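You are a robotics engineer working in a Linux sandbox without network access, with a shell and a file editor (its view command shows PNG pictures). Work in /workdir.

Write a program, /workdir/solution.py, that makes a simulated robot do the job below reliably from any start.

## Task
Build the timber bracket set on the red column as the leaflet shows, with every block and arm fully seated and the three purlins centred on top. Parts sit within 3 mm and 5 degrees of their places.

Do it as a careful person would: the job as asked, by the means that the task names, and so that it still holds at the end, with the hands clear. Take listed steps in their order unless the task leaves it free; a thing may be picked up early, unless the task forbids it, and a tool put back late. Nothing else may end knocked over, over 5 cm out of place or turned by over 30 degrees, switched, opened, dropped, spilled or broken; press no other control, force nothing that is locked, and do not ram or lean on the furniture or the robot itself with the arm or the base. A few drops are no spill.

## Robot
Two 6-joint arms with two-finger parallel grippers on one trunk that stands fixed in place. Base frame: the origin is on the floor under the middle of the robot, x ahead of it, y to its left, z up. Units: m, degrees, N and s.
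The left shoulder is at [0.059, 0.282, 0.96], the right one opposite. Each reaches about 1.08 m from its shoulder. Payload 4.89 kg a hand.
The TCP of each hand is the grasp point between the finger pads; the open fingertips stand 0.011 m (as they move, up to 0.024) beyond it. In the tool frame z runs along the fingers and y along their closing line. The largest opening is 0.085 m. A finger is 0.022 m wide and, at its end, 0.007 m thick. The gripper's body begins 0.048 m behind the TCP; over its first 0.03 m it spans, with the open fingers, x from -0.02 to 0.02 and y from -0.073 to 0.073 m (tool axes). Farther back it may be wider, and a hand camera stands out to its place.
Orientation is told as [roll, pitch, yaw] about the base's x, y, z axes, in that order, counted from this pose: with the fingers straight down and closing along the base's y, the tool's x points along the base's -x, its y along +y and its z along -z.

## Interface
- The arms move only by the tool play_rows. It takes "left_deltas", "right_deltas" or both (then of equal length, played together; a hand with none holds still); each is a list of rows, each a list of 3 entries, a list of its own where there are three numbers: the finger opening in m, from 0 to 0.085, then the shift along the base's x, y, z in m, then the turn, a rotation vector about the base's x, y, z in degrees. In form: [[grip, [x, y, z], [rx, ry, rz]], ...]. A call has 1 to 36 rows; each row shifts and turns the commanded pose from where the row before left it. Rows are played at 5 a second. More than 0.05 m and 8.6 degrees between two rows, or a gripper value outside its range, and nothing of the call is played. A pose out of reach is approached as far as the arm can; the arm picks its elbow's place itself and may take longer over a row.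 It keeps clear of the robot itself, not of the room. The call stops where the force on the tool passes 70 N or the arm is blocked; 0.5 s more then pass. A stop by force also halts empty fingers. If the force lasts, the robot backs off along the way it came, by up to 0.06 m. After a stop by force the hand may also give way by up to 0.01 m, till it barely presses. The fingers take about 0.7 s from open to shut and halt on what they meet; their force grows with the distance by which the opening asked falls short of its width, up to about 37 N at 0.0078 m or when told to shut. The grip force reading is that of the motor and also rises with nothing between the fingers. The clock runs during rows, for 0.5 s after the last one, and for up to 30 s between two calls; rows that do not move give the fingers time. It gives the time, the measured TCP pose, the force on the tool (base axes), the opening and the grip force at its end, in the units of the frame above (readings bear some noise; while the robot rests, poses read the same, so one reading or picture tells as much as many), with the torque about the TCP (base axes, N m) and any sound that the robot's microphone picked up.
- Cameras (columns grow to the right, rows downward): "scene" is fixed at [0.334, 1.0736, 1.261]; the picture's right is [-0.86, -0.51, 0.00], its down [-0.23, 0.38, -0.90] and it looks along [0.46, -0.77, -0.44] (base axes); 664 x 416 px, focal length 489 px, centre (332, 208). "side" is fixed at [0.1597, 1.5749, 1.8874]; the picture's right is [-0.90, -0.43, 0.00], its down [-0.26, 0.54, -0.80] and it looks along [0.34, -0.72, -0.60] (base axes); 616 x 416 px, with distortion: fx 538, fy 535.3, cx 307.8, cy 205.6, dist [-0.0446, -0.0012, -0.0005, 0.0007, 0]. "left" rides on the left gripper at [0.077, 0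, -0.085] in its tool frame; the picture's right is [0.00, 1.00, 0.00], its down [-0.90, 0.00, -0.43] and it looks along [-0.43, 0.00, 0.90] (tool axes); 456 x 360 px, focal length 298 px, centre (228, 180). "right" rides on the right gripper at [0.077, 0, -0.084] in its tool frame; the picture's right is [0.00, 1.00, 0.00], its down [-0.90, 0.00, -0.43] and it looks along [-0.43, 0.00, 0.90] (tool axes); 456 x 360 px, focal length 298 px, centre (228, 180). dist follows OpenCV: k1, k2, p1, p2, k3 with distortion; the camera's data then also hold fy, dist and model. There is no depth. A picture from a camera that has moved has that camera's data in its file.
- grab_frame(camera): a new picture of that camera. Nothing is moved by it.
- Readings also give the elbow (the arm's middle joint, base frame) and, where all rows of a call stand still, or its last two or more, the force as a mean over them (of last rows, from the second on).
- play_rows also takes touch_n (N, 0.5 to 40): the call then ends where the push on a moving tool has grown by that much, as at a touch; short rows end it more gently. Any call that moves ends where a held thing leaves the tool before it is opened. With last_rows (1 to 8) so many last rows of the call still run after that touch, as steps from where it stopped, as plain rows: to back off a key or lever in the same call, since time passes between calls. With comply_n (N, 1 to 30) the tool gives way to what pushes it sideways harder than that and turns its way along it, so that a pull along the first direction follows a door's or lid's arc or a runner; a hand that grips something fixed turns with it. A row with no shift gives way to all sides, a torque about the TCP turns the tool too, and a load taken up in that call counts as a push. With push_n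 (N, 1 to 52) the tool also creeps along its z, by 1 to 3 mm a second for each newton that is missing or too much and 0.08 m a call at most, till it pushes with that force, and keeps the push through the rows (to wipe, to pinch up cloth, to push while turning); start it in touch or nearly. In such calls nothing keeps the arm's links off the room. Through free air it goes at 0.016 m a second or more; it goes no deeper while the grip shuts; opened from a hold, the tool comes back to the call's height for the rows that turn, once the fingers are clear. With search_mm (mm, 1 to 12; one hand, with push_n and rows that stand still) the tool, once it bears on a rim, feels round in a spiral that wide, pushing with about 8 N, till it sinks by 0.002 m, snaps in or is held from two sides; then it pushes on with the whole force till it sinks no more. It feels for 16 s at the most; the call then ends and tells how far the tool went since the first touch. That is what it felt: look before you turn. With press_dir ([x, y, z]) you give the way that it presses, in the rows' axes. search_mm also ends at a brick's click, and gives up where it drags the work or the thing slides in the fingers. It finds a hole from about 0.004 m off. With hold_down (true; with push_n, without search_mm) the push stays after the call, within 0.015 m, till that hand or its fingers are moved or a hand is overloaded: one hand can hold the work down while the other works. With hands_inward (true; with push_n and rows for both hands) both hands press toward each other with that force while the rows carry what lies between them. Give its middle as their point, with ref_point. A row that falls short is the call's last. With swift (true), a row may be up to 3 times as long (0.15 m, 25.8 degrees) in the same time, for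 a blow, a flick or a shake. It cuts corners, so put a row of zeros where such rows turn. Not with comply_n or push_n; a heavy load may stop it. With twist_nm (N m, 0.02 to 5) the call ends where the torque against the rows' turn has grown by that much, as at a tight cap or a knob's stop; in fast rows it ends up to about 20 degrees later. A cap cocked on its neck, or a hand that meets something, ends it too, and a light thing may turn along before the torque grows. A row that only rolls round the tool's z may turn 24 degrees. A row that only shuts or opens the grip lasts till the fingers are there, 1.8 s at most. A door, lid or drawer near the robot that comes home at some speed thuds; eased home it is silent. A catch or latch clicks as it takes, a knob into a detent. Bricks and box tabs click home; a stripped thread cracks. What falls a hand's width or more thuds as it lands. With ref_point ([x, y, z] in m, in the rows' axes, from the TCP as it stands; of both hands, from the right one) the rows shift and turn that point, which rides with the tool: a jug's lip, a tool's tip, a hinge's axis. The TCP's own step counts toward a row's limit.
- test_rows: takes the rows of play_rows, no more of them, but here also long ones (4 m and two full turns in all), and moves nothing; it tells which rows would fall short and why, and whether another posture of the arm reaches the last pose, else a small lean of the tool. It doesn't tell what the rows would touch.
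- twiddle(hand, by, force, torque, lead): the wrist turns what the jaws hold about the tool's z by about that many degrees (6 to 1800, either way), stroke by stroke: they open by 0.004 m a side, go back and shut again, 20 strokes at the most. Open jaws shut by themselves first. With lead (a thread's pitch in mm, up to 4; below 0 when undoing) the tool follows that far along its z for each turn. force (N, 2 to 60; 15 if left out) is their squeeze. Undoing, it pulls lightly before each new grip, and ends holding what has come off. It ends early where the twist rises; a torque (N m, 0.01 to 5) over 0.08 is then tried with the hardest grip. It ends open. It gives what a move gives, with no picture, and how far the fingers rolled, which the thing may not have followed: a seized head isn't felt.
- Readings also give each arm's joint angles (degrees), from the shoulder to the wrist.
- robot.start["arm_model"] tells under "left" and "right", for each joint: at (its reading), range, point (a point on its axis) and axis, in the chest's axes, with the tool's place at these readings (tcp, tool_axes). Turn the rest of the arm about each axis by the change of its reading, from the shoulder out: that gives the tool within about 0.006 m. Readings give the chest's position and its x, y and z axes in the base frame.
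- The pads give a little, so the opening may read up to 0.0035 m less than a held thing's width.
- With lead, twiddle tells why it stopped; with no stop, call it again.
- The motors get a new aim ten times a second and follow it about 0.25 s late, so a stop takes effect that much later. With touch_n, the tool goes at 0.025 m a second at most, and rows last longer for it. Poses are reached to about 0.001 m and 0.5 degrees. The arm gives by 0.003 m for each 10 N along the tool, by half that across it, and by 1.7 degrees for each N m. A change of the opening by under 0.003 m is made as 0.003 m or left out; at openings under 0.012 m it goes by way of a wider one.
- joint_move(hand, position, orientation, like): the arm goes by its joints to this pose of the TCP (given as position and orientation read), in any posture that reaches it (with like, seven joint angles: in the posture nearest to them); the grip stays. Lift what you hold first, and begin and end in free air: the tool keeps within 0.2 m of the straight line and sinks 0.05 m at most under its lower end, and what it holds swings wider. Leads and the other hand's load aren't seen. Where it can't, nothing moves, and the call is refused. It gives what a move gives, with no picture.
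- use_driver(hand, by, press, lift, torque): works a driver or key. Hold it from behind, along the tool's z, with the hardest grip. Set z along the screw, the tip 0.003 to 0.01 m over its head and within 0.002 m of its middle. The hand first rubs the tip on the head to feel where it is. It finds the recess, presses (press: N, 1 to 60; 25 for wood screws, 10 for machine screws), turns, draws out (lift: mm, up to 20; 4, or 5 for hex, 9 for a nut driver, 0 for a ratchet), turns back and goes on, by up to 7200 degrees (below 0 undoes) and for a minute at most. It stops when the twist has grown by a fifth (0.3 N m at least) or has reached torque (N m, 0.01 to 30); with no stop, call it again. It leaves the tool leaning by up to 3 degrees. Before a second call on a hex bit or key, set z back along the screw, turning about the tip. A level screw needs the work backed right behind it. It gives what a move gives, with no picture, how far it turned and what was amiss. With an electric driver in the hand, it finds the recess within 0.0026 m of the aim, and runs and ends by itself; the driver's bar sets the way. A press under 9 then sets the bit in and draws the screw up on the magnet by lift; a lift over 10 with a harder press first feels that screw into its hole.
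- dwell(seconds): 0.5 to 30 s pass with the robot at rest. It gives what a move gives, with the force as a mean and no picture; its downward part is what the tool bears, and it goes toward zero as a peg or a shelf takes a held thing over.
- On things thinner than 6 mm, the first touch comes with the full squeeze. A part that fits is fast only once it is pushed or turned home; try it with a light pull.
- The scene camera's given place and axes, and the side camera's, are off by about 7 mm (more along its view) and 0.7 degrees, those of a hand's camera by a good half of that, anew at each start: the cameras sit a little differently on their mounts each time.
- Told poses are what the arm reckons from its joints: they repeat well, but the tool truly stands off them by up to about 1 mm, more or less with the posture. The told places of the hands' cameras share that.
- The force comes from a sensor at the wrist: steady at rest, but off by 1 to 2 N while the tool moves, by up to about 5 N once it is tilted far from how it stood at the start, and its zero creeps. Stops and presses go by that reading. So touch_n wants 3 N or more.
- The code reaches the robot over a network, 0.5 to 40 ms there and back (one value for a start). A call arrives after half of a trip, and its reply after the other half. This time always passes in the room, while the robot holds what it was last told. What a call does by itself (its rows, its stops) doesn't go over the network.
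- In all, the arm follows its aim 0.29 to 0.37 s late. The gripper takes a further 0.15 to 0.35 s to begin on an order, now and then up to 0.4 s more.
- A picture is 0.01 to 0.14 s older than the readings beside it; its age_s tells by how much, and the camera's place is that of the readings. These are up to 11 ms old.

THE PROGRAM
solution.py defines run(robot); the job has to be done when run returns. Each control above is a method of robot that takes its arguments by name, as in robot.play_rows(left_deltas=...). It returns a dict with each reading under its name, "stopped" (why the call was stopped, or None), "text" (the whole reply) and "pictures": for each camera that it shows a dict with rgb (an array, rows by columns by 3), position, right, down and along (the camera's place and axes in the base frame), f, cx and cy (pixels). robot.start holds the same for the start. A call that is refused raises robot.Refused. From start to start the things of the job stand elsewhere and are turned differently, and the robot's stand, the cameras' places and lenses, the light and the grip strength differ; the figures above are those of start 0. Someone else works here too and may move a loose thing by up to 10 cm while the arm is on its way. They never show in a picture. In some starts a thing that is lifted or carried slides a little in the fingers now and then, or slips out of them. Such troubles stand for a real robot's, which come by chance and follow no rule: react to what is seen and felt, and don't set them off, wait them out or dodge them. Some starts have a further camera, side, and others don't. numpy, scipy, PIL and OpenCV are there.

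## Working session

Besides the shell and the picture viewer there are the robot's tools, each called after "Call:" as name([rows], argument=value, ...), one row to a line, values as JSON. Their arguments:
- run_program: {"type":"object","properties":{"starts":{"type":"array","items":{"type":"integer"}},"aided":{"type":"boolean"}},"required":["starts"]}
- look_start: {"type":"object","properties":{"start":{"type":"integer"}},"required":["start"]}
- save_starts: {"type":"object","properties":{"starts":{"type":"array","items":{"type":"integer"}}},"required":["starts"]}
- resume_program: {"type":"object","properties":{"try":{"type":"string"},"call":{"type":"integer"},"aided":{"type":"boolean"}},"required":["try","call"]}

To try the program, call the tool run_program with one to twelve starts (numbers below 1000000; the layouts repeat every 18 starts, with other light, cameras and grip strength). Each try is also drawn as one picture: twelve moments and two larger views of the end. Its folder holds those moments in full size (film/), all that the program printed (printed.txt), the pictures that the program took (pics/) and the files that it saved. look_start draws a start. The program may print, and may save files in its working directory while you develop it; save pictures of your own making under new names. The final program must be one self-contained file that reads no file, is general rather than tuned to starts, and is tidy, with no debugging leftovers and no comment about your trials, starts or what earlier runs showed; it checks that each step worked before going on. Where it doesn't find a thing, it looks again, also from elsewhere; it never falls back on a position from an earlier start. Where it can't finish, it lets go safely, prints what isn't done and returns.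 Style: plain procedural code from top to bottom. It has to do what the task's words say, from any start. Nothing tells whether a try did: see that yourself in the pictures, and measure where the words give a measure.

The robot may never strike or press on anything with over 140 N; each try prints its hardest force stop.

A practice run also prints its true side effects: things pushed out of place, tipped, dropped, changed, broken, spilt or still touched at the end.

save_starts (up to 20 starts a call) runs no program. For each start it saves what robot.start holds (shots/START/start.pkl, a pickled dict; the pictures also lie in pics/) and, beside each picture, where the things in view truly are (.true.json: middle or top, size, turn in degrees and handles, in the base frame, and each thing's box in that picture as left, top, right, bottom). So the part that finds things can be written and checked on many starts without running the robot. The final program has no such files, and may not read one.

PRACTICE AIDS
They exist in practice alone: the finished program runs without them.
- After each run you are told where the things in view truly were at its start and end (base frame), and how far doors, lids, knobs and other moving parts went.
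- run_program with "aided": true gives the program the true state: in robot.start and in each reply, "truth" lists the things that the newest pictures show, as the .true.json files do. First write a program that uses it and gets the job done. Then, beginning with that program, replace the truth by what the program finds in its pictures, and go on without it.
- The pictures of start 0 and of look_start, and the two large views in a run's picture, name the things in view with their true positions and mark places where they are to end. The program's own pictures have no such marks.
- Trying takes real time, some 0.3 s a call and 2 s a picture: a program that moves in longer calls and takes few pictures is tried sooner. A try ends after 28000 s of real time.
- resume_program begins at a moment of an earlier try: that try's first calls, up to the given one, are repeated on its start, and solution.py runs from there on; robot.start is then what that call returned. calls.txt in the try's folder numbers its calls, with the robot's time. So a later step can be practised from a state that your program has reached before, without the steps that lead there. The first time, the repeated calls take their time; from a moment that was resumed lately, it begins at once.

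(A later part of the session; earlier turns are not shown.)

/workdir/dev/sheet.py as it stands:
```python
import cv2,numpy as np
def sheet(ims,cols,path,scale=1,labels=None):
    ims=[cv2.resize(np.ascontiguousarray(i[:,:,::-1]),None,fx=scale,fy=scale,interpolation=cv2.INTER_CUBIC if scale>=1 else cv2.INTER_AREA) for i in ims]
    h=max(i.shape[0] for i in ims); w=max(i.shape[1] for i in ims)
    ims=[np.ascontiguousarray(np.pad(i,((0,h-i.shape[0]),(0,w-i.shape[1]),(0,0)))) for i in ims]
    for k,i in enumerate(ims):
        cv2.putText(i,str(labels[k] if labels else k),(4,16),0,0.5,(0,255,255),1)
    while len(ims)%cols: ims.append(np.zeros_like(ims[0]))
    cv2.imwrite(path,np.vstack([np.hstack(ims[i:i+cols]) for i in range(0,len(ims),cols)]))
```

```bash
mkdir -p /workdir/dev/src; cd /workdir/dev; cat > src/collect.py <<'E'
import pickle
import numpy as np
from scipy.spatial.transform import Rotation
from types import SimpleNamespace
DOWN = np.diag([-1.0, 1.0, -1.0])
SIDE = {"left": 1, "right": -1}
world = SimpleNamespace()
def frame(rotation=np.eye(3), place=(0, 0, 0)):
    pose = np.eye(4); pose[:3, :3], pose[:3, 3] = rotation, place
    return pose
def turn(x=0, y=0, z=0):
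    return Rotation.from_euler("xyz", [x, y, z], degrees=True).as_matrix()
def wrap(a): return (a + 180) % 360 - 180
def tcp(hand):
    return frame(turn(*world.reply[hand + "_orientation"]) @ DOWN, 1000 * np.array(world.reply[hand + "_position"]))
def posture(hand, pose):
    base = np.array([60, 420 * SIDE[hand], 960.])
    wrist = pose[:3, 3] - 242.1 * pose[:3, 2]
    d = wrist - base; rho = np.hypot(*d[:2])
    az = np.arctan2(d[1], d[0]) + SIDE[hand] * np.arcsin(133.3 / rho)
    n = np.array([-np.sin(az), np.cos(az), 0])
    ax = np.cross(pose[:3, 2], n); ax /= np.linalg.norm(ax)
    w1 = wrist - 99.7 * ax + SIDE[hand] * 133.3 * n
    twist = np.degrees(np.arctan2(-np.cross(ax, -pose[:3, 0]) @ pose[:3, 2], -ax @ pose[:3, 0]))
    return np.degrees(az), twist, np.linalg.norm(w1 - base)
def heading(hand, pose):
    az, tw, _ = posture(hand, pose)
    return az + tw + wrap(np.degrees(np.arctan2(-pose[0, 1], pose[1, 1])) - az - tw)
def leg(hand, a, b, step=48, ang=8):
    ya, yb = heading(hand, a), heading(hand, b)
    ra = turn(z=-ya) @ a[:3, :3]
    lean = Rotation.from_matrix(turn(z=-yb) @ b[:3, :3] @ ra.T).as_rotvec()
    n = int(np.ceil(max(1, np.linalg.norm(b[:3, 3] - a[:3, 3]) / step, np.hypot(yb - ya, np.degrees(np.linalg.norm(lean))) / ang)))
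    return [frame(turn(z=ya + t * (yb - ya)) @ Rotation.from_rotvec(t * lean).as_matrix() @ ra, a[:3, 3] + t * (b[:3, 3] - a[:3, 3])) for t in np.arange(1, n + 1) / n]
def go(hand, goal, grip=85):
    ps = [tcp(hand)] + leg(hand, tcp(hand), goal) + [goal] * 3
    rows = [[grip / 1000, ((b[:3, 3] - a[:3, 3]) / 1000).tolist(), Rotation.from_matrix(b[:3, :3] @ a[:3, :3].T).as_rotvec(degrees=True).tolist()] for a, b in zip(ps, ps[1:])]
    for i in range(0, len(rows), 36):
        world.reply = world.robot.play_rows(**{hand + "_deltas": rows[i:i + 36]})
    e = np.linalg.inv(goal) @ tcp(hand)
    print(hand, np.round(posture(hand, goal)), world.reply[hand + "_joint angles"], world.reply["stopped"], e[:3, 3].round(1), Rotation.from_matrix(e[:3, :3]).as_rotvec(degrees=True).round(1))
def view_pose(hand, eye, twist, tilt):
    yaw = np.degrees(np.arctan2(eye[1] - 420 * SIDE[hand], eye[0] - 60)) + 10 * SIDE[hand] + twist
    r = turn(y=tilt, z=yaw) @ DOWN
    return frame(r, np.array(eye) - r @ [77, 0, -85])
def park(hand): go(hand, frame(turn(z=20 * SIDE[hand]) @ DOWN, (480, 480 * SIDE[hand], 1060)))
def run(robot):
    world.robot, world.reply = robot, robot.start
    log = []
    def snap(hand, tag):
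        log.append((tag, hand, tcp(hand), robot.grab_frame(camera=hand)["pictures"][hand]))
    park("right")
    for hand, ys, mid in (("left", (200, 400, 600, 780), (760, 330, 750)), ("right", (0, -220, -420), (740, -170, 750))):
        for x, y in [(640, y) for y in ys] + [(880, y) for y in ys[::-1]]:
            go(hand, view_pose(hand, (x, y, 1110), 160 * SIDE[hand], 25)); snap(hand, "survey")
        for twist, tilt in ((80, 10), (0, -15), (-80, 10)):
            p = view_pose(hand, mid, twist * SIDE[hand], tilt)
            p[:3, 3] -= 250 * p[:3, :3] @ [-.43, 0, .9]
            go(hand, p); snap(hand, "calib")
        park(hand)
    pickle.dump(log, open("log.pkl", "wb"))
E
python3 - <<'E'
import sys; sys.path.insert(0,'src')
from collect import *
for hand, ys, mid in (("left", (200, 400, 600, 780), (760, 330, 750)), ("right", (0, -220, -420), (740, -170, 750))):
    for x, y in [(640, y) for y in ys] + [(880, y) for y in ys[::-1]]:
        p=view_pose(hand, (x, y, 1110), 160 * SIDE[hand], 25); print(hand,p[:3,3].round(),np.round(posture(hand,p)),round(heading(hand,p)))
    for twist, tilt in ((80, 10), (0, -15), (-80, 10)):
        p = view_pose(hand, mid, twist * SIDE[hand], tilt)
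        p[:3, 3] -= 250 * p[:3, :3] @ [-.43, 0, .9]; print(hand,p[:3,3].round(),np.round(posture(hand,p)),round(heading(hand,p)))
E
cp src/collect.py ../solution.py
```

```text
left [ 611.  217. 1000.] [ -2. 154. 437.] 149
left [ 607.  407. 1000.] [ 18. 152. 401.] 168
left [ 606.  596. 1000.] [ 36. 153. 425.] 187
left [ 609.  767. 1000.] [ 48. 156. 493.] 202
left [ 847.  772. 1000.] [ 36. 160. 694.] 194
left [ 846.  599. 1000.] [ 25. 159. 641.] 182
left [ 847.  407. 1000.] [ 12. 159. 622.] 169
left [ 849.  214. 1000.] [ -2. 159. 650.] 155
left [759. 324. 893.] [  6.  76. 620.] 83
left [694. 327. 877.] [  4.  -1. 484.] 3
left [759. 336. 893.] [  1. -78. 632.] -77
right [ 616.  -24. 1000.] [  20. -157.  524.] -134
right [ 610. -236. 1000.] [   0. -153.  431.] -151
right [ 607. -426. 1000.] [ -20. -152.  401.] -170
right [ 847. -426. 1000.] [ -13. -159.  622.] -170
right [ 849. -234. 1000.] [   1. -159.  645.] -156
right [ 853.  -20. 1000.] [  16. -160.  719.] -143
right [ 738. -165.  893.] [  7. -76. 638.] -70
right [ 675. -182.  877.] [  9.   1. 503.] 10
right [ 740. -176.  893.] [ 12.  78. 650.] 90
```

```bash
cd /workdir/dev; sed -i 's/(640, y)/(660, y)/; s/(880, y)/(910, y)/' src/collect.py; cp src/collect.py ../solution.py
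```

```text
(no output)
```

Call:
run_program(starts=[0,1,2,3])

```text
start 0: the program ran to its end; ended at 65 s after 43 calls; force stops 0; side effects: none; picture: runs/009_start0/film.png
truly, at the start (base frame, m): large cap block middle [0.966, 0.535, 0.759], turned 172.0 degrees; short bracket arm middle [0.927, 0.287, 0.758], turned 158.0 degrees; crossing bracket arm middle [0.687, 0.088, 0.758], turned 131.0 degrees; cross slotted block middle [0.75, -0.254, 0.751], turned 112.0 degrees; cross slotted block middle [0.718, -0.053, 0.751], turned -73.0 degrees; bearing block middle [0.674, -0.119, 0.751], turned -169.0 degrees; bearing block middle [0.996, -0.245, 0.751], turned 137.0 degrees; long bracket arm middle [0.796, 0.419, 0.759], turned 5.0 degrees; short bracket arm middle [0.981, 0.015, 0.758], turned -16.0 degrees; short bracket arm middle [0.841, -0.195, 0.758], turned 115.0 degrees; beaked cross beam middle [0.801, 0.485, 0.755], turned 1.0 degrees; bearing block middle [0.678, -0.198, 0.751], turned 111.0 degrees; bearing block middle [0.803, -0.059, 0.751], turned 31.0 degrees; bearing block middle [0.817, 0.007, 0.751], turned -120.0 degrees; bearing block middle [0.933, 0.106, 0.751], turned 163.0 degrees; bearing block middle [0.888, -0.32, 0.751], turned -128.0 degrees
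truly, at the end (base frame, m): large cap block middle [0.966, 0.535, 0.759], turned 172.0 degrees; short bracket arm middle [0.927, 0.287, 0.758], turned 158.0 degrees; crossing bracket arm middle [0.687, 0.088, 0.758], turned 131.0 degrees; cross slotted block middle [0.75, -0.254, 0.751], turned 112.0 degrees; cross slotted block middle [0.718, -0.053, 0.751], turned -73.0 degrees; bearing block middle [0.674, -0.119, 0.751], turned -169.0 degrees; bearing block middle [0.996, -0.245, 0.751], turned 137.0 degrees; long bracket arm middle [0.796, 0.419, 0.759], turned 5.0 degrees; short bracket arm middle [0.981, 0.015, 0.758], turned -16.0 degrees; short bracket arm middle [0.841, -0.195, 0.758], turned 115.0 degrees; beaked cross beam middle [0.801, 0.485, 0.755], turned 1.0 degrees; bearing block middle [0.678, -0.198, 0.751], turned 111.0 degrees; bearing block middle [0.803, -0.059, 0.751], turned 31.0 degrees; bearing block middle [0.817, 0.007, 0.751], turned -120.0 degrees; bearing block middle [0.933, 0.106, 0.751], turned 163.0 degrees; bearing block middle [0.888, -0.32, 0.751], turned -128.0 degrees
right [-26.   6. 457.] [-26.4, -11.2, 0.0, 112.2, 101.0, 90.1, -6.5] None [ 0.5  0.5 -0.1] [0.1 0.  0. ]
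left [ -2. 154. 453.] [1.9, 7.6, 0.0, 112.8, 142.7, 78.2, 154.1] None [ 0.1 -0.  -1.1] [-0.3  0.1 -0. ]
left [ 18. 153. 419.] [-17.4, 2.6, 0.0, 118.4, 142.9, 78.5, 153.0] None [-0.1  0.9  0.1] [ 0.3 -0.3 -0. ]
left [ 35. 154. 442.] [-35.3, 6.1, 0.0, 115.0, 143.7, 78.2, 153.6] None [-0.3 -0.5  0.8] [0.  0.3 0.2]
left [ 47. 156. 509.] [-47.0, 15.6, 0.0, 103.0, 141.3, 79.3, 156.2] None [0.4 0.5 0.1] [-0.  -0.1 -0.1]
left [ 34. 160. 721.] [-34.4, 45.1, 0.0, 56.7, 125.5, 81.2, 160.7] None [-0.8  0.1 -0.2] [ 0.1  0.2 -0.3]
left [ 24. 160. 669.] [-24.4, 37.2, 0.0, 70.2, 130.7, 80.6, 159.4] None [ 0.1 -0.2 -0. ] [-0.2 -0.   0.1]
left [ 11. 159. 651.] [-11.3, 34.7, 0.0, 74.4, 132.3, 80.8, 159.3] None [ 0.1 -0.4 -0.7] [ 0.1 -0.1  0. ]
left [ -2. 160. 678.] [2.4, 38.5, 0.0, 68.3, 130.3, 80.9, 159.9] None [-0.1  0.4  0.4] [ 0.2  0.1 -0.2]
left [  6.  76. 620.] [-6.5, 34.9, 0.0, 81.2, 113.5, 80.4, 75.5] None [-0.3 -0.4 -0.3] [-0.2 -0.1  0.5]
left [  4.  -1. 484.] [-3.8, 24.4, 0.0, 107.7, 147.5, 89.9, -0.9] None [0.5 0.1 0.6] [-0.1 -0.3 -0.1]
left [  1. -78. 632.] [-0.7, 36.5, 0.0, 78.7, 112.9, 99.8, -77.9] None [0.4 0.7 0.1] [ 0.1 -0.  -0. ]
left [ 26.  -6. 457.] [-26.4, -11.0, 0.0, 112.1, 100.9, 90.2, -6.5] None [ 0.  -0.1  0.4] [-0.2  0.2  0.1]
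right [  20. -157.  539.] [19.8, 19.6, 0.0, 97.7, 140.2, 79.6, 156.8] None [-0.3 -0.6  0.2] [ 0.   0.1 -0.1]
right [   0. -154.  447.] [0.2, 7.0, 0.0, 113.5, 142.4, 78.5, 153.9] None [ 0.1 -0.5 -0.2] [ 0.1 -0.4 -0.1]
right [ -20. -153.  419.] [-19.5, 2.6, 0.0, 118.5, 143.3, 78.1, 152.9] None [0.5 0.1 0.4] [-0.1 -0.   0.1]
right [ -13. -159.  651.] [-12.6, 34.7, 0.0, 74.6, 132.6, 80.7, 159.4] None [-0.  -0.3  0.6] [-0.  -0.   0.1]
right [   1. -160.  673.] [1.0, 37.8, 0.0, 69.4, 130.7, 81.0, 159.7] None [-0.3  0.6 -0.3] [-0.2  0.1  0. ]
right [  15. -161.  745.] [15.1, 49.6, 0.0, 48.5, 121.6, 81.1, 160.7] None [ 0.5 -0.  -0.2] [0.2 0.1 0.1]
right [  7. -76. 638.] [6.6, 37.1, 0.0, 77.7, 112.5, 80.2, 76.1] None [-0.3 -0.3  0.5] [-0.1  0.1 -0.1]
right [  9.   1. 503.] [9.4, 26.4, 0.0, 104.2, 145.5, 89.8, -0.8] None [0.1 0.2 0. ] [-0.   0.1 -0. ]
right [ 12.  78. 650.] [12.4, 38.7, 0.0, 75.0, 111.8, 99.8, -77.6] None [-0.   0.2  0.5] [0.3 0.  0.1]
right [-26.   6. 457.] [-26.6, -11.3, 0.0, 112.2, 100.9, 89.8, -6.8] None [ 0.8  0.5 -0.2] [-0.2  0.  -0.2]

start 1: the program ran to its end; ended at 66 s after 43 calls; force stops 0; side effects: none; picture: runs/009_start1/film.png
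truly, at the start (base frame, m): large cap block middle [0.814, 0.563, 0.759], turned 39.0 degrees; short bracket arm middle [0.869, 0.113, 0.758], turned -177.0 degrees; crossing bracket arm middle [0.709, -0.065, 0.758], turned 89.0 degrees; cross slotted block middle [1.026, -0.198, 0.751], turned -120.0 degrees; cross slotted block middle [0.943, -0.005, 0.751], turned 169.0 degrees; bearing block middle [0.923, -0.299, 0.751], turned 16.0 degrees; bearing block middle [0.705, -0.217, 0.751], turned -110.0 degrees; long bracket arm middle [0.82, 0.237, 0.759], turned 0.0 degrees; short bracket arm middle [0.658, 0.004, 0.758], turned -84.0 degrees; short bracket arm middle [0.858, -0.216, 0.759], turned 12.0 degrees; beaked cross beam middle [0.762, 0.34, 0.755], turned -4.0 degrees; bearing block middle [0.671, -0.279, 0.751], turned 89.0 degrees; bearing block middle [0.929, -0.371, 0.751], turned -80.0 degrees; bearing block middle [0.805, -0.299, 0.751], turned 36.0 degrees; bearing block middle [0.863, -0.145, 0.751], turned 48.0 degrees; bearing block middle [1.006, -0.087, 0.751], turned 20.0 degrees
truly, at the end (base frame, m): large cap block middle [0.814, 0.563, 0.759], turned 39.0 degrees; short bracket arm middle [0.869, 0.113, 0.758], turned -177.0 degrees; crossing bracket arm middle [0.709, -0.065, 0.758], turned 89.0 degrees; cross slotted block middle [1.026, -0.198, 0.751], turned -120.0 degrees; cross slotted block middle [0.943, -0.005, 0.751], turned 169.0 degrees; bearing block middle [0.923, -0.299, 0.751], turned 16.0 degrees; bearing block middle [0.705, -0.217, 0.751], turned -110.0 degrees; long bracket arm middle [0.82, 0.237, 0.759], turned 0.0 degrees; short bracket arm middle [0.658, 0.004, 0.758], turned -84.0 degrees; short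 bracket arm middle [0.858, -0.216, 0.759], turned 12.0 degrees; beaked cross beam middle [0.762, 0.34, 0.755], turned -4.0 degrees; bearing block middle [0.671, -0.279, 0.751], turned 89.0 degrees; bearing block middle [0.929, -0.371, 0.751], turned -80.0 degrees; bearing block middle [0.805, -0.299, 0.751], turned 36.0 degrees; bearing block middle [0.863, -0.145, 0.751], turned 48.0 degrees; bearing block middle [1.006, -0.087, 0.751], turned 20.0 degrees
right [-26.   6. 457.] [-26.6, -11.2, 0.0, 112.3, 101.1, 89.9, -6.7] None [-0.2 -0.2 -0.1] [-0.1 -0.1 -0.1]
left [ -2. 154. 453.] [2.3, 7.6, 0.0, 113.1, 143.3, 78.6, 154.8] None [ 0.1  2.2 -0.5] [ 0.   0.2 -0.3]
left [ 18. 153. 419.] [-17.7, 2.6, 0.0, 118.4, 142.9, 78.0, 152.4] None [ 0.  -0.8 -0.1] [-0.  -0.2  0.3]
left [ 35. 154. 442.] [-35.2, 6.1, 0.0, 114.6, 142.8, 78.3, 153.9] None [-0.4 -0.1  0.2] [-0.1 -0.2 -0.2]
left [ 47. 156. 509.] [-47.0, 15.5, 0.0, 103.4, 142.0, 79.3, 156.0] None [-0.3 -0.1 -0.3] [0.1 0.3 0.1]
left [ 34. 160. 721.] [-34.4, 45.4, 0.0, 56.3, 125.1, 81.2, 160.4] None [0.  0.8 0.5] [0.1 0.  0. ]
left [ 24. 160. 669.] [-24.3, 37.3, 0.0, 70.2, 130.8, 80.9, 159.8] None [ 0.4 -0.3 -0.3] [ 0.1 -0.1 -0.2]
left [ 11. 159. 651.] [-11.4, 34.7, 0.0, 74.4, 132.4, 80.3, 159.2] None [ 0.7 -0.1  0. ] [-0.3  0.1 -0. ]
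left [ -2. 160. 678.] [2.4, 38.6, 0.0, 67.9, 129.5, 81.0, 159.7] None [-0.5  0.   0. ] [ 0.1 -0.4 -0. ]
left [  6.  76. 620.] [-6.7, 34.8, 0.0, 81.5, 113.6, 80.1, 75.6] None [-0.5  0.6 -0. ] [-0.1  0.2  0.2]
left [  4.  -1. 484.] [-3.9, 24.4, 0.0, 107.4, 146.9, 89.6, -1.3] None [-0.4 -0.1 -0. ] [ 0.  -0.   0.2]
left [  1. -78. 632.] [-0.6, 36.5, 0.0, 78.8, 113.1, 100.0, -77.7] None [-0.1  0.1  0.6] [ 0.   0.2 -0. ]
left [ 26.  -6. 457.] [-26.4, -11.2, 0.0, 112.1, 101.1, 90.0, -6.8] None [-0.7 -0.8 -0.7] [ 0.  -0.2  0.4]
right [  20. -157.  539.] [19.7, 19.7, 0.0, 97.7, 140.3, 79.5, 157.0] None [-0.3  0.1  0.9] [0.1 0.1 0.2]
right [   0. -154.  447.] [0.2, 6.8, 0.0, 113.8, 143.0, 78.6, 153.7] None [-0.1 -0.3 -0.5] [-0.1 -0.1 -0.4]
right [ -20. -153.  419.] [-19.5, 2.5, 0.0, 118.7, 143.4, 78.1, 153.3] None [-0.3  0.2 -0.1] [-0.2  0.   0.5]
right [ -13. -159.  651.] [-12.7, 34.6, 0.0, 74.7, 132.7, 80.6, 159.2] None [-0.2  0.1  0. ] [-0.   0.1 -0. ]
right [   1. -160.  673.] [0.9, 37.9, 0.0, 69.2, 130.4, 80.5, 159.4] None [-0.   0.2  0.4] [ 0.3 -0.  -0.1]
right [  15. -161.  745.] [15.2, 49.6, 0.0, 48.4, 121.5, 81.2, 160.8] None [ 0.6 -0.2 -0.4] [0.1 0.  0.1]
right [  7. -76. 638.] [6.6, 37.1, 0.0, 77.7, 112.5, 80.3, 76.1] None [-1.1 -0.4  0.3] [-0.1  0.  -0.1]
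right [  9.   1. 503.] [9.6, 26.5, 0.0, 104.0, 145.5, 90.1, -0.6] None [-0.1  1.2 -0. ] [ 0.3  0.1 -0. ]
right [ 12.  78. 650.] [12.3, 38.9, 0.0, 74.5, 111.1, 99.7, -77.6] None [ 0.1 -0.8  0.3] [-0.1 -0.   0.1]
right [-26.   6. 457.] [-26.6, -11.2, 0.0, 112.3, 101.1, 89.8, -6.8] None [0.4 0.5 0.8] [-0.2  0.  -0.2]

start 2: the program ran to its end; ended at 66 s after 43 calls; force stops 0; side effects: none; picture: runs/009_start2/film.png
truly, at the start (base frame, m): large cap block middle [0.969, 0.477, 0.759], turned -37.0 degrees; short bracket arm middle [0.832, 0.199, 0.758], turned -7.0 degrees; crossing bracket arm middle [0.661, -0.046, 0.758], turned -72.0 degrees; cross slotted block middle [0.99, -0.196, 0.751], turned -96.0 degrees; cross slotted block middle [0.776, -0.241, 0.751], turned 54.0 degrees; bearing block middle [0.796, -0.101, 0.751], turned 16.0 degrees; bearing block middle [0.962, -0.375, 0.751], turned -25.0 degrees; long bracket arm middle [0.776, 0.329, 0.759], turned 7.0 degrees; short bracket arm middle [0.878, -0.247, 0.758], turned 100.0 degrees; short bracket arm middle [0.936, -0.068, 0.758], turned -179.0 degrees; beaked cross beam middle [0.807, 0.386, 0.755], turned -2.0 degrees; bearing block middle [0.732, -0.15, 0.751], turned 92.0 degrees; bearing block middle [0.818, -0.178, 0.751], turned 16.0 degrees; bearing block middle [0.628, -0.342, 0.751], turned 85.0 degrees; bearing block middle [0.906, 0.09, 0.751], turned -167.0 degrees; bearing block middle [0.936, -0.14, 0.751], turned -9.0 degrees
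truly, at the end (base frame, m): large cap block middle [0.969, 0.477, 0.759], turned -37.0 degrees; short bracket arm middle [0.832, 0.199, 0.758], turned -7.0 degrees; crossing bracket arm middle [0.661, -0.046, 0.758], turned -72.0 degrees; cross slotted block middle [0.99, -0.196, 0.751], turned -96.0 degrees; cross slotted block middle [0.776, -0.241, 0.751], turned 54.0 degrees; bearing block middle [0.796, -0.101, 0.751], turned 16.0 degrees; bearing block middle [0.962, -0.375, 0.751], turned -25.0 degrees; long bracket arm middle [0.776, 0.329, 0.759], turned 7.0 degrees; short bracket arm middle [0.878, -0.247, 0.758], turned 100.0 degrees; short bracket arm middle [0.936, -0.068, 0.758], turned -179.0 degrees; beaked cross beam middle [0.807, 0.386, 0.755], turned -2.0 degrees; bearing block middle [0.732, -0.15, 0.751], turned 92.0 degrees; bearing block middle [0.818, -0.178, 0.751], turned 16.0 degrees; bearing block middle [0.628, -0.342, 0.751], turned 85.0 degrees; bearing block middle [0.906, 0.09, 0.751], turned -167.0 degrees; bearing block middle [0.936, -0.14, 0.751], turned -9.0 degrees
right [-26.   6. 457.] [-26.6, -11.1, 0.0, 112.1, 100.9, 89.9, -6.5] None [-0.1  0.1  0.3] [-0.1  0.1  0.1]
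left [ -2. 154. 453.] [2.2, 7.6, 0.0, 112.8, 142.7, 78.8, 154.2] None [-0.6  0.7 -1.3] [ 0.1 -0.1  0.1]
left [ 18. 153. 419.] [-17.7, 2.6, 0.0, 118.7, 143.6, 77.9, 153.0] None [0.2 0.  0.4] [ 0.1  0.2 -0.2]
left [ 35. 154. 442.] [-35.3, 6.1, 0.0, 114.7, 142.9, 78.3, 153.9] None [-0.1  0.2  0.1] [-0.1 -0.1 -0.2]
left [ 47. 156. 509.] [-47.1, 15.6, 0.0, 103.0, 141.3, 79.3, 156.1] None [ 0.3 -0.1  0.3] [ 0. -0. -0.]
left [ 34. 160. 721.] [-34.4, 45.3, 0.0, 56.1, 124.7, 81.3, 160.1] None [-0.5  1.1 -0.1] [ 0.1 -0.3  0.3]
left [ 24. 160. 669.] [-24.5, 37.1, 0.0, 70.6, 131.3, 80.2, 159.5] None [-0.  -1.1 -0.4] [-0.3  0.4 -0.1]
left [ 11. 159. 651.] [-11.3, 34.8, 0.0, 74.4, 132.4, 80.8, 159.4] None [ 0.1 -0.2  0.4] [ 0.2 -0.1 -0.1]
left [ -2. 160. 678.] [2.3, 38.5, 0.0, 68.2, 130.1, 80.8, 159.7] None [ 0.1  0.6 -0.3] [ 0. -0. -0.]
left [  6.  76. 620.] [-6.6, 34.7, 0.0, 81.6, 114.0, 80.4, 75.7] None [-0.6  0.5  0.2] [ 0.1 -0.1  0.2]
left [  4.  -1. 484.] [-3.9, 24.4, 0.0, 107.5, 146.9, 89.6, -1.2] None [0.1 0.2 0.2] [0.1 0.  0.1]
left [  1. -78. 632.] [-0.7, 36.4, 0.0, 78.8, 113.1, 99.8, -77.4] None [-0.1  0.5 -0.6] [-0.   0.1 -0.4]
left [ 26.  -6. 457.] [-26.5, -11.3, 0.0, 112.3, 101.1, 90.1, -6.8] None [ 0.5 -0.1 -0.1] [-0.2 -0.1  0.3]
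right [  20. -157.  539.] [19.6, 19.7, 0.0, 97.6, 139.9, 79.3, 156.5] None [-0.5  0.2  0.1] [ 0.3 -0.1 -0.2]
right [   0. -154.  447.] [0.2, 6.9, 0.0, 113.8, 143.1, 78.5, 154.3] None [ 0.7 -0.3 -0.1] [-0.1  0.1  0.2]
right [ -20. -153.  419.] [-19.5, 2.5, 0.0, 118.5, 143.0, 78.3, 152.7] None [-0.2  0.1 -0.3] [-0.3 -0.2 -0.1]
right [ -13. -159.  651.] [-12.7, 34.7, 0.0, 74.6, 132.5, 80.6, 159.2] None [-0.2 -0.5  0.1] [ 0.  -0.  -0.1]
right [   1. -160.  673.] [0.9, 37.8, 0.0, 69.3, 130.4, 80.7, 159.7] None [-0.2  0.6 -0.1] [0.  0.  0.1]
right [  15. -161.  745.] [15.2, 49.8, 0.0, 48.3, 121.5, 81.4, 160.9] None [0.6 0.3 0.5] [-0.1 -0.1  0.2]
right [  7. -76. 638.] [6.5, 37.2, 0.0, 77.3, 111.8, 79.9, 75.8] None [ 0.  -0.5 -0.2] [ 0.3  0.4 -0.3]
right [  9.   1. 503.] [9.2, 26.4, 0.0, 104.6, 146.3, 89.4, -0.8] None [ 0.1 -0.1  0. ] [-0.3 -0.4  0.1]
right [ 12.  78. 650.] [12.5, 38.7, 0.0, 75.0, 111.9, 100.1, -77.8] None [ 0.3 -0.2  0.9] [ 0.3  0.3 -0.2]
right [-26.   6. 457.] [-26.6, -11.4, 0.0, 112.3, 101.1, 89.8, -6.6] None [ 0.6  0.4 -0.7] [-0.2 -0.2  0.1]

start 3: the program ran to its end; ended at 67 s after 43 calls; force stops 0; side effects: none; picture: runs/009_start3/film.png
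truly, at the start (base frame, m): large cap block middle [0.888, 0.532, 0.759], turned 37.0 degrees; short bracket arm middle [0.703, 0.295, 0.758], turned -147.0 degrees; crossing bracket arm middle [0.657, 0.103, 0.759], turned -80.0 degrees; cross slotted block middle [0.648, -0.179, 0.751], turned -139.0 degrees; cross slotted block middle [0.749, 0.039, 0.751], turned -152.0 degrees; bearing block middle [0.633, -0.056, 0.751], turned 60.0 degrees; bearing block middle [0.67, -0.279, 0.751], turned -31.0 degrees; long bracket arm middle [0.749, 0.415, 0.759], turned 0.0 degrees; short bracket arm middle [0.883, 0.261, 0.758], turned 122.0 degrees; short bracket arm middle [0.913, 0.072, 0.758], turned -170.0 degrees; beaked cross beam middle [0.773, 0.719, 0.755], turned 9.0 degrees; bearing block middle [0.772, -0.157, 0.751], turned -154.0 degrees; bearing block middle [0.976, -0.161, 0.751], turned -30.0 degrees; bearing block middle [0.801, -0.254, 0.751], turned 107.0 degrees; bearing block middle [0.934, -0.306, 0.751], turned 85.0 degrees; bearing block middle [0.749, -0.068, 0.751], turned 38.0 degrees
truly, at the end (base frame, m): large cap block middle [0.888, 0.532, 0.759], turned 37.0 degrees; short bracket arm middle [0.703, 0.295, 0.758], turned -147.0 degrees; crossing bracket arm middle [0.657, 0.103, 0.759], turned -80.0 degrees; cross slotted block middle [0.648, -0.179, 0.751], turned -139.0 degrees; cross slotted block middle [0.749, 0.039, 0.751], turned -152.0 degrees; bearing block middle [0.633, -0.056, 0.751], turned 60.0 degrees; bearing block middle [0.67, -0.279, 0.751], turned -31.0 degrees; long bracket arm middle [0.749, 0.415, 0.759], turned 0.0 degrees; short bracket arm middle [0.883, 0.261, 0.758], turned 122.0 degrees; short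 bracket arm middle [0.913, 0.072, 0.758], turned -170.0 degrees; beaked cross beam middle [0.773, 0.719, 0.755], turned 9.0 degrees; bearing block middle [0.772, -0.157, 0.751], turned -154.0 degrees; bearing block middle [0.976, -0.161, 0.751], turned -30.0 degrees; bearing block middle [0.801, -0.254, 0.751], turned 107.0 degrees; bearing block middle [0.934, -0.306, 0.751], turned 85.0 degrees; bearing block middle [0.749, -0.068, 0.751], turned 38.0 degrees
right [-26.   6. 457.] [-26.5, -11.2, 0.0, 112.1, 100.8, 90.0, -6.6] None [ 0.6  0.5 -0.4] [ 0.   0.1 -0.1]
left [ -2. 154. 453.] [2.0, 7.8, 0.0, 112.9, 143.0, 78.3, 154.2] None [-0.2  0.7  0.5] [-0.2  0.1 -0. ]
left [ 18. 153. 419.] [-17.6, 2.6, 0.0, 118.6, 143.4, 78.2, 152.8] None [ 0.1 -0.3  0.2] [0.3 0.  0.1]
left [ 35. 154. 442.] [-35.3, 6.2, 0.0, 114.7, 143.0, 78.3, 153.9] None [-0.4 -0.4  0.6] [-0.1 -0.1 -0.3]
left [ 47. 156. 509.] [-47.0, 15.6, 0.0, 103.1, 141.4, 79.3, 155.8] None [ 0.4  0.3 -0.2] [0.  0.  0.3]
left [ 34. 160. 721.] [-34.5, 45.3, 0.0, 56.3, 125.0, 81.0, 160.7] None [ 0.   0.2 -0.2] [-0.1  0.  -0.4]
left [ 24. 160. 669.] [-24.3, 37.1, 0.0, 70.6, 131.3, 80.7, 159.3] None [-0.1  0.  -0.1] [0.1 0.2 0.2]
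left [ 11. 159. 651.] [-11.3, 34.7, 0.0, 74.5, 132.5, 80.7, 159.4] None [ 0.2 -0.4  0.2] [ 0.1 -0.1 -0.1]
left [ -2. 160. 678.] [2.3, 38.4, 0.0, 68.5, 130.4, 80.7, 159.5] None [-0.5  0.1  0.2] [-0.1  0.2  0.2]
left [  6.  76. 620.] [-6.5, 34.8, 0.0, 81.3, 113.5, 80.5, 76.3] None [ 0.4 -0.1 -0.5] [-0.1 -0.2 -0.3]
left [  4.  -1. 484.] [-4.0, 24.3, 0.0, 107.8, 147.5, 89.5, -1.5] None [ 0.3  0.9 -0.2] [ 0.2 -0.3  0.3]
left [  1. -78. 632.] [-0.7, 36.5, 0.0, 78.8, 113.1, 99.8, -77.7] None [-0.5 -0.   0.6] [ 0.1 -0.  -0.1]
left [ 26.  -6. 457.] [-26.2, -10.8, 0.0, 111.9, 100.8, 90.3, -6.2] None [-0.6 -0.9  0.4] [-0.3  0.3  0. ]
right [  20. -157.  539.] [19.7, 19.7, 0.0, 97.6, 140.2, 79.4, 157.0] None [ 0.2 -0.1  0.4] [0.1 0.1 0.2]
right [   0. -154.  447.] [0.2, 6.9, 0.0, 113.5, 142.5, 78.7, 153.9] None [ 0.1  0.2 -0.1] [-0.1 -0.4 -0.2]
right [ -20. -153.  419.] [-19.6, 2.4, 0.0, 118.8, 143.6, 77.9, 152.6] None [ 0.1 -0.1 -0.5] [-0.2  0.3 -0.3]
right [ -13. -159.  651.] [-12.7, 34.7, 0.0, 74.5, 132.3, 80.5, 159.6] None [-0.  -0.5 -0.1] [ 0.1 -0.1  0.4]
right [   1. -160.  673.] [0.9, 37.9, 0.0, 69.3, 130.6, 80.6, 159.6] None [0.2 0.4 0.3] [0.2 0.2 0. ]
right [  15. -161.  745.] [15.2, 49.6, 0.0, 48.6, 121.8, 81.5, 160.8] None [0.1 0.4 0.3] [-0.3 -0.   0.1]
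right [  7. -76. 638.] [6.7, 37.3, 0.0, 77.1, 111.7, 80.4, 76.1] None [ 0.1 -0.3  0.4] [ 0.4 -0.  -0.1]
right [  9.   1. 503.] [9.4, 26.4, 0.0, 104.1, 145.4, 89.6, -0.7] None [-0.3  0.7 -0.5] [-0.3  0.1  0.1]
right [ 12.  78. 650.] [12.3, 38.6, 0.0, 75.0, 111.7, 99.5, -77.9] None [-0.6  0.1  0.2] [ 0.1 -0.3 -0.1]
right [-26.   6. 457.] [-26.7, -11.1, 0.0, 112.2, 100.9, 89.8, -7.0] None [ 0.3 -0.6  0.6] [-0.2  0.1 -0.3]
```

```bash
ls /workdir/runs
```

```text
002_start3
003_start0
004_start0
005_start0
006_start0
007_start0
008_start0
009_start0
009_start1
009_start2
009_start3
```

```bash
cd /workdir/dev; sed -i '/^    print(hand, np.round/d; /^    e = np.linalg.inv(goal)/d' src/collect.py; cp src/collect.py ../solution.py; python3 -c "
import pickle
from sheet import sheet
g=pickle.load(open('../runs/009_start3/log.pkl','rb'))
sheet([t[3]['rgb'] for t in g],5,'a.png',0.8)
"
```

```text
(no output)
```

View /workdir/dev/a.png

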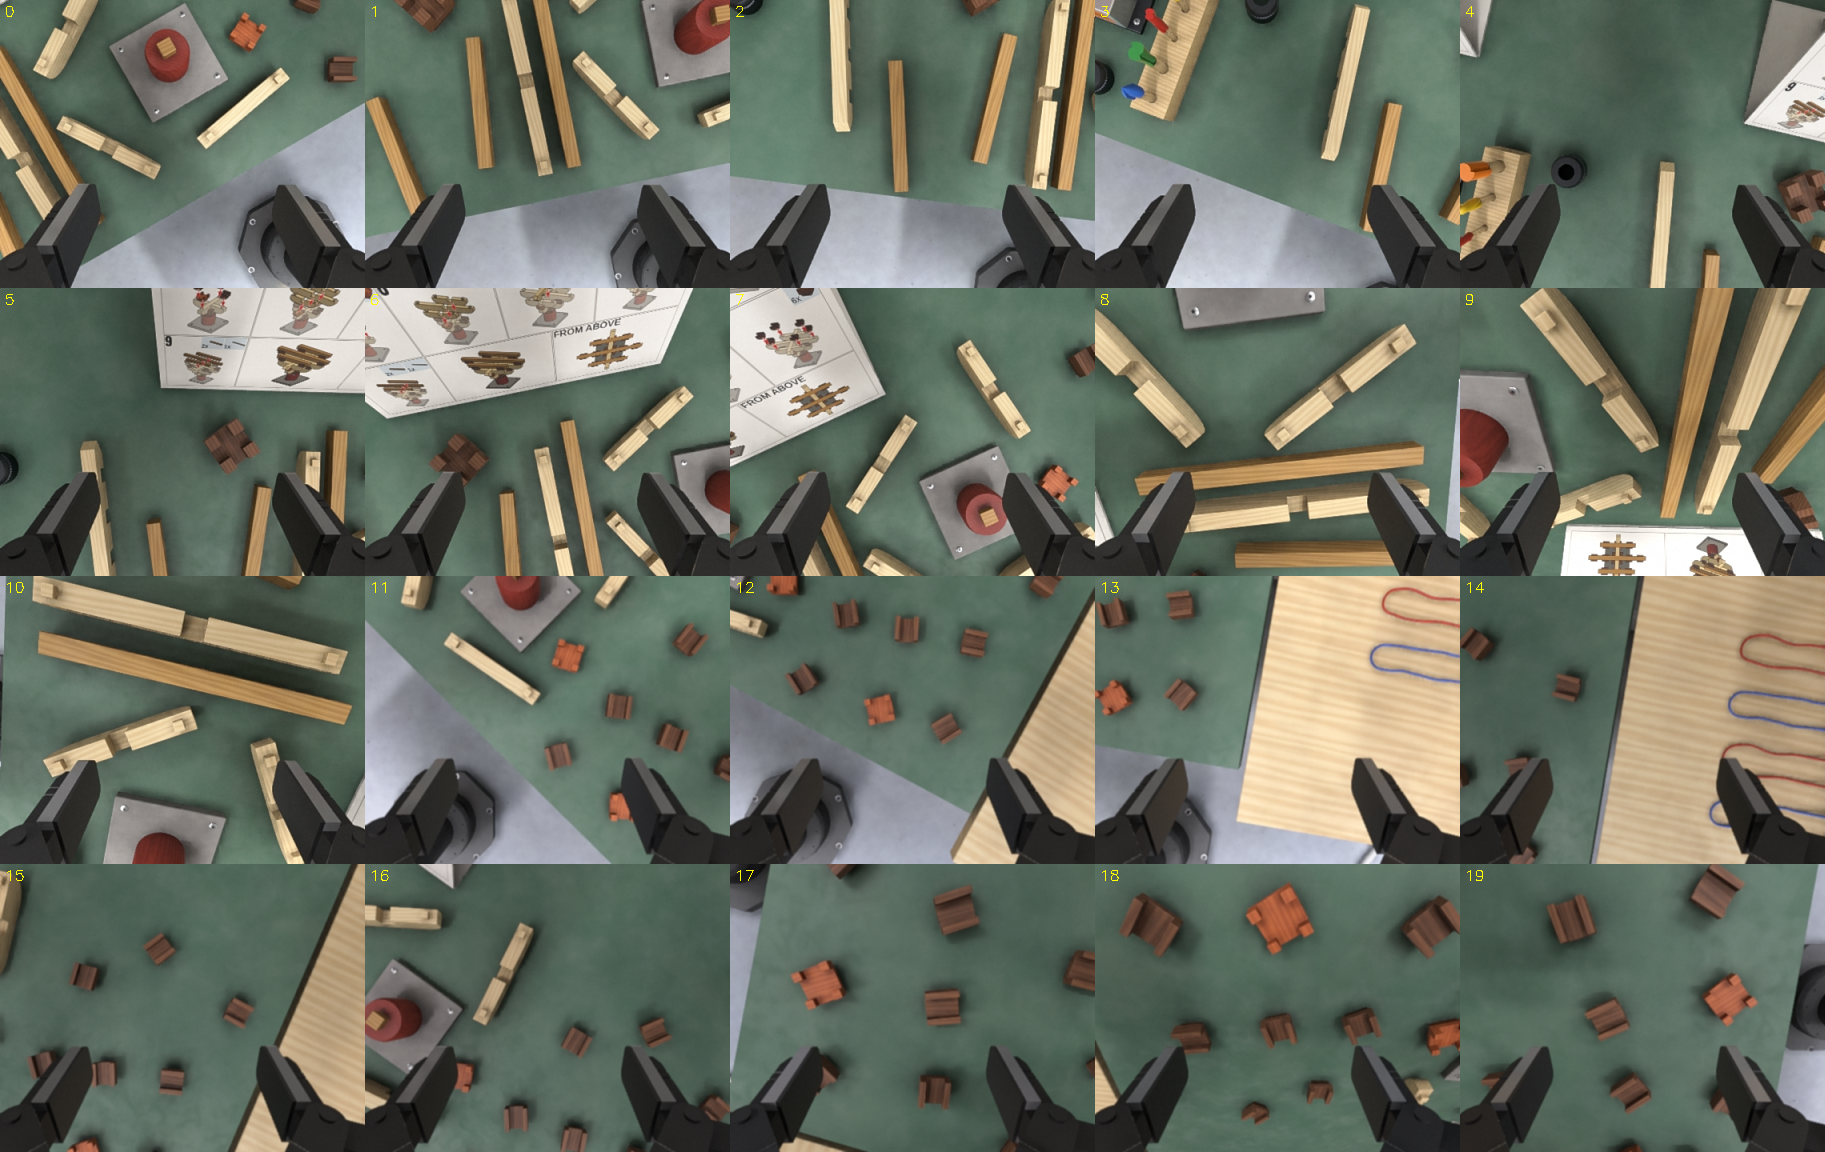

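```bash
cd /workdir/dev; sed -i 's/(660, y)/(700, y)/; s/(910, y)/(920, y)/; s/(200, 400, 600, 780)/(200, 390, 580, 770)/; s/(0, -220, -420)/(20, -170, -360)/' src/collect.py; cp src/collect.py ../solution.py
```

```text
(no output)
```

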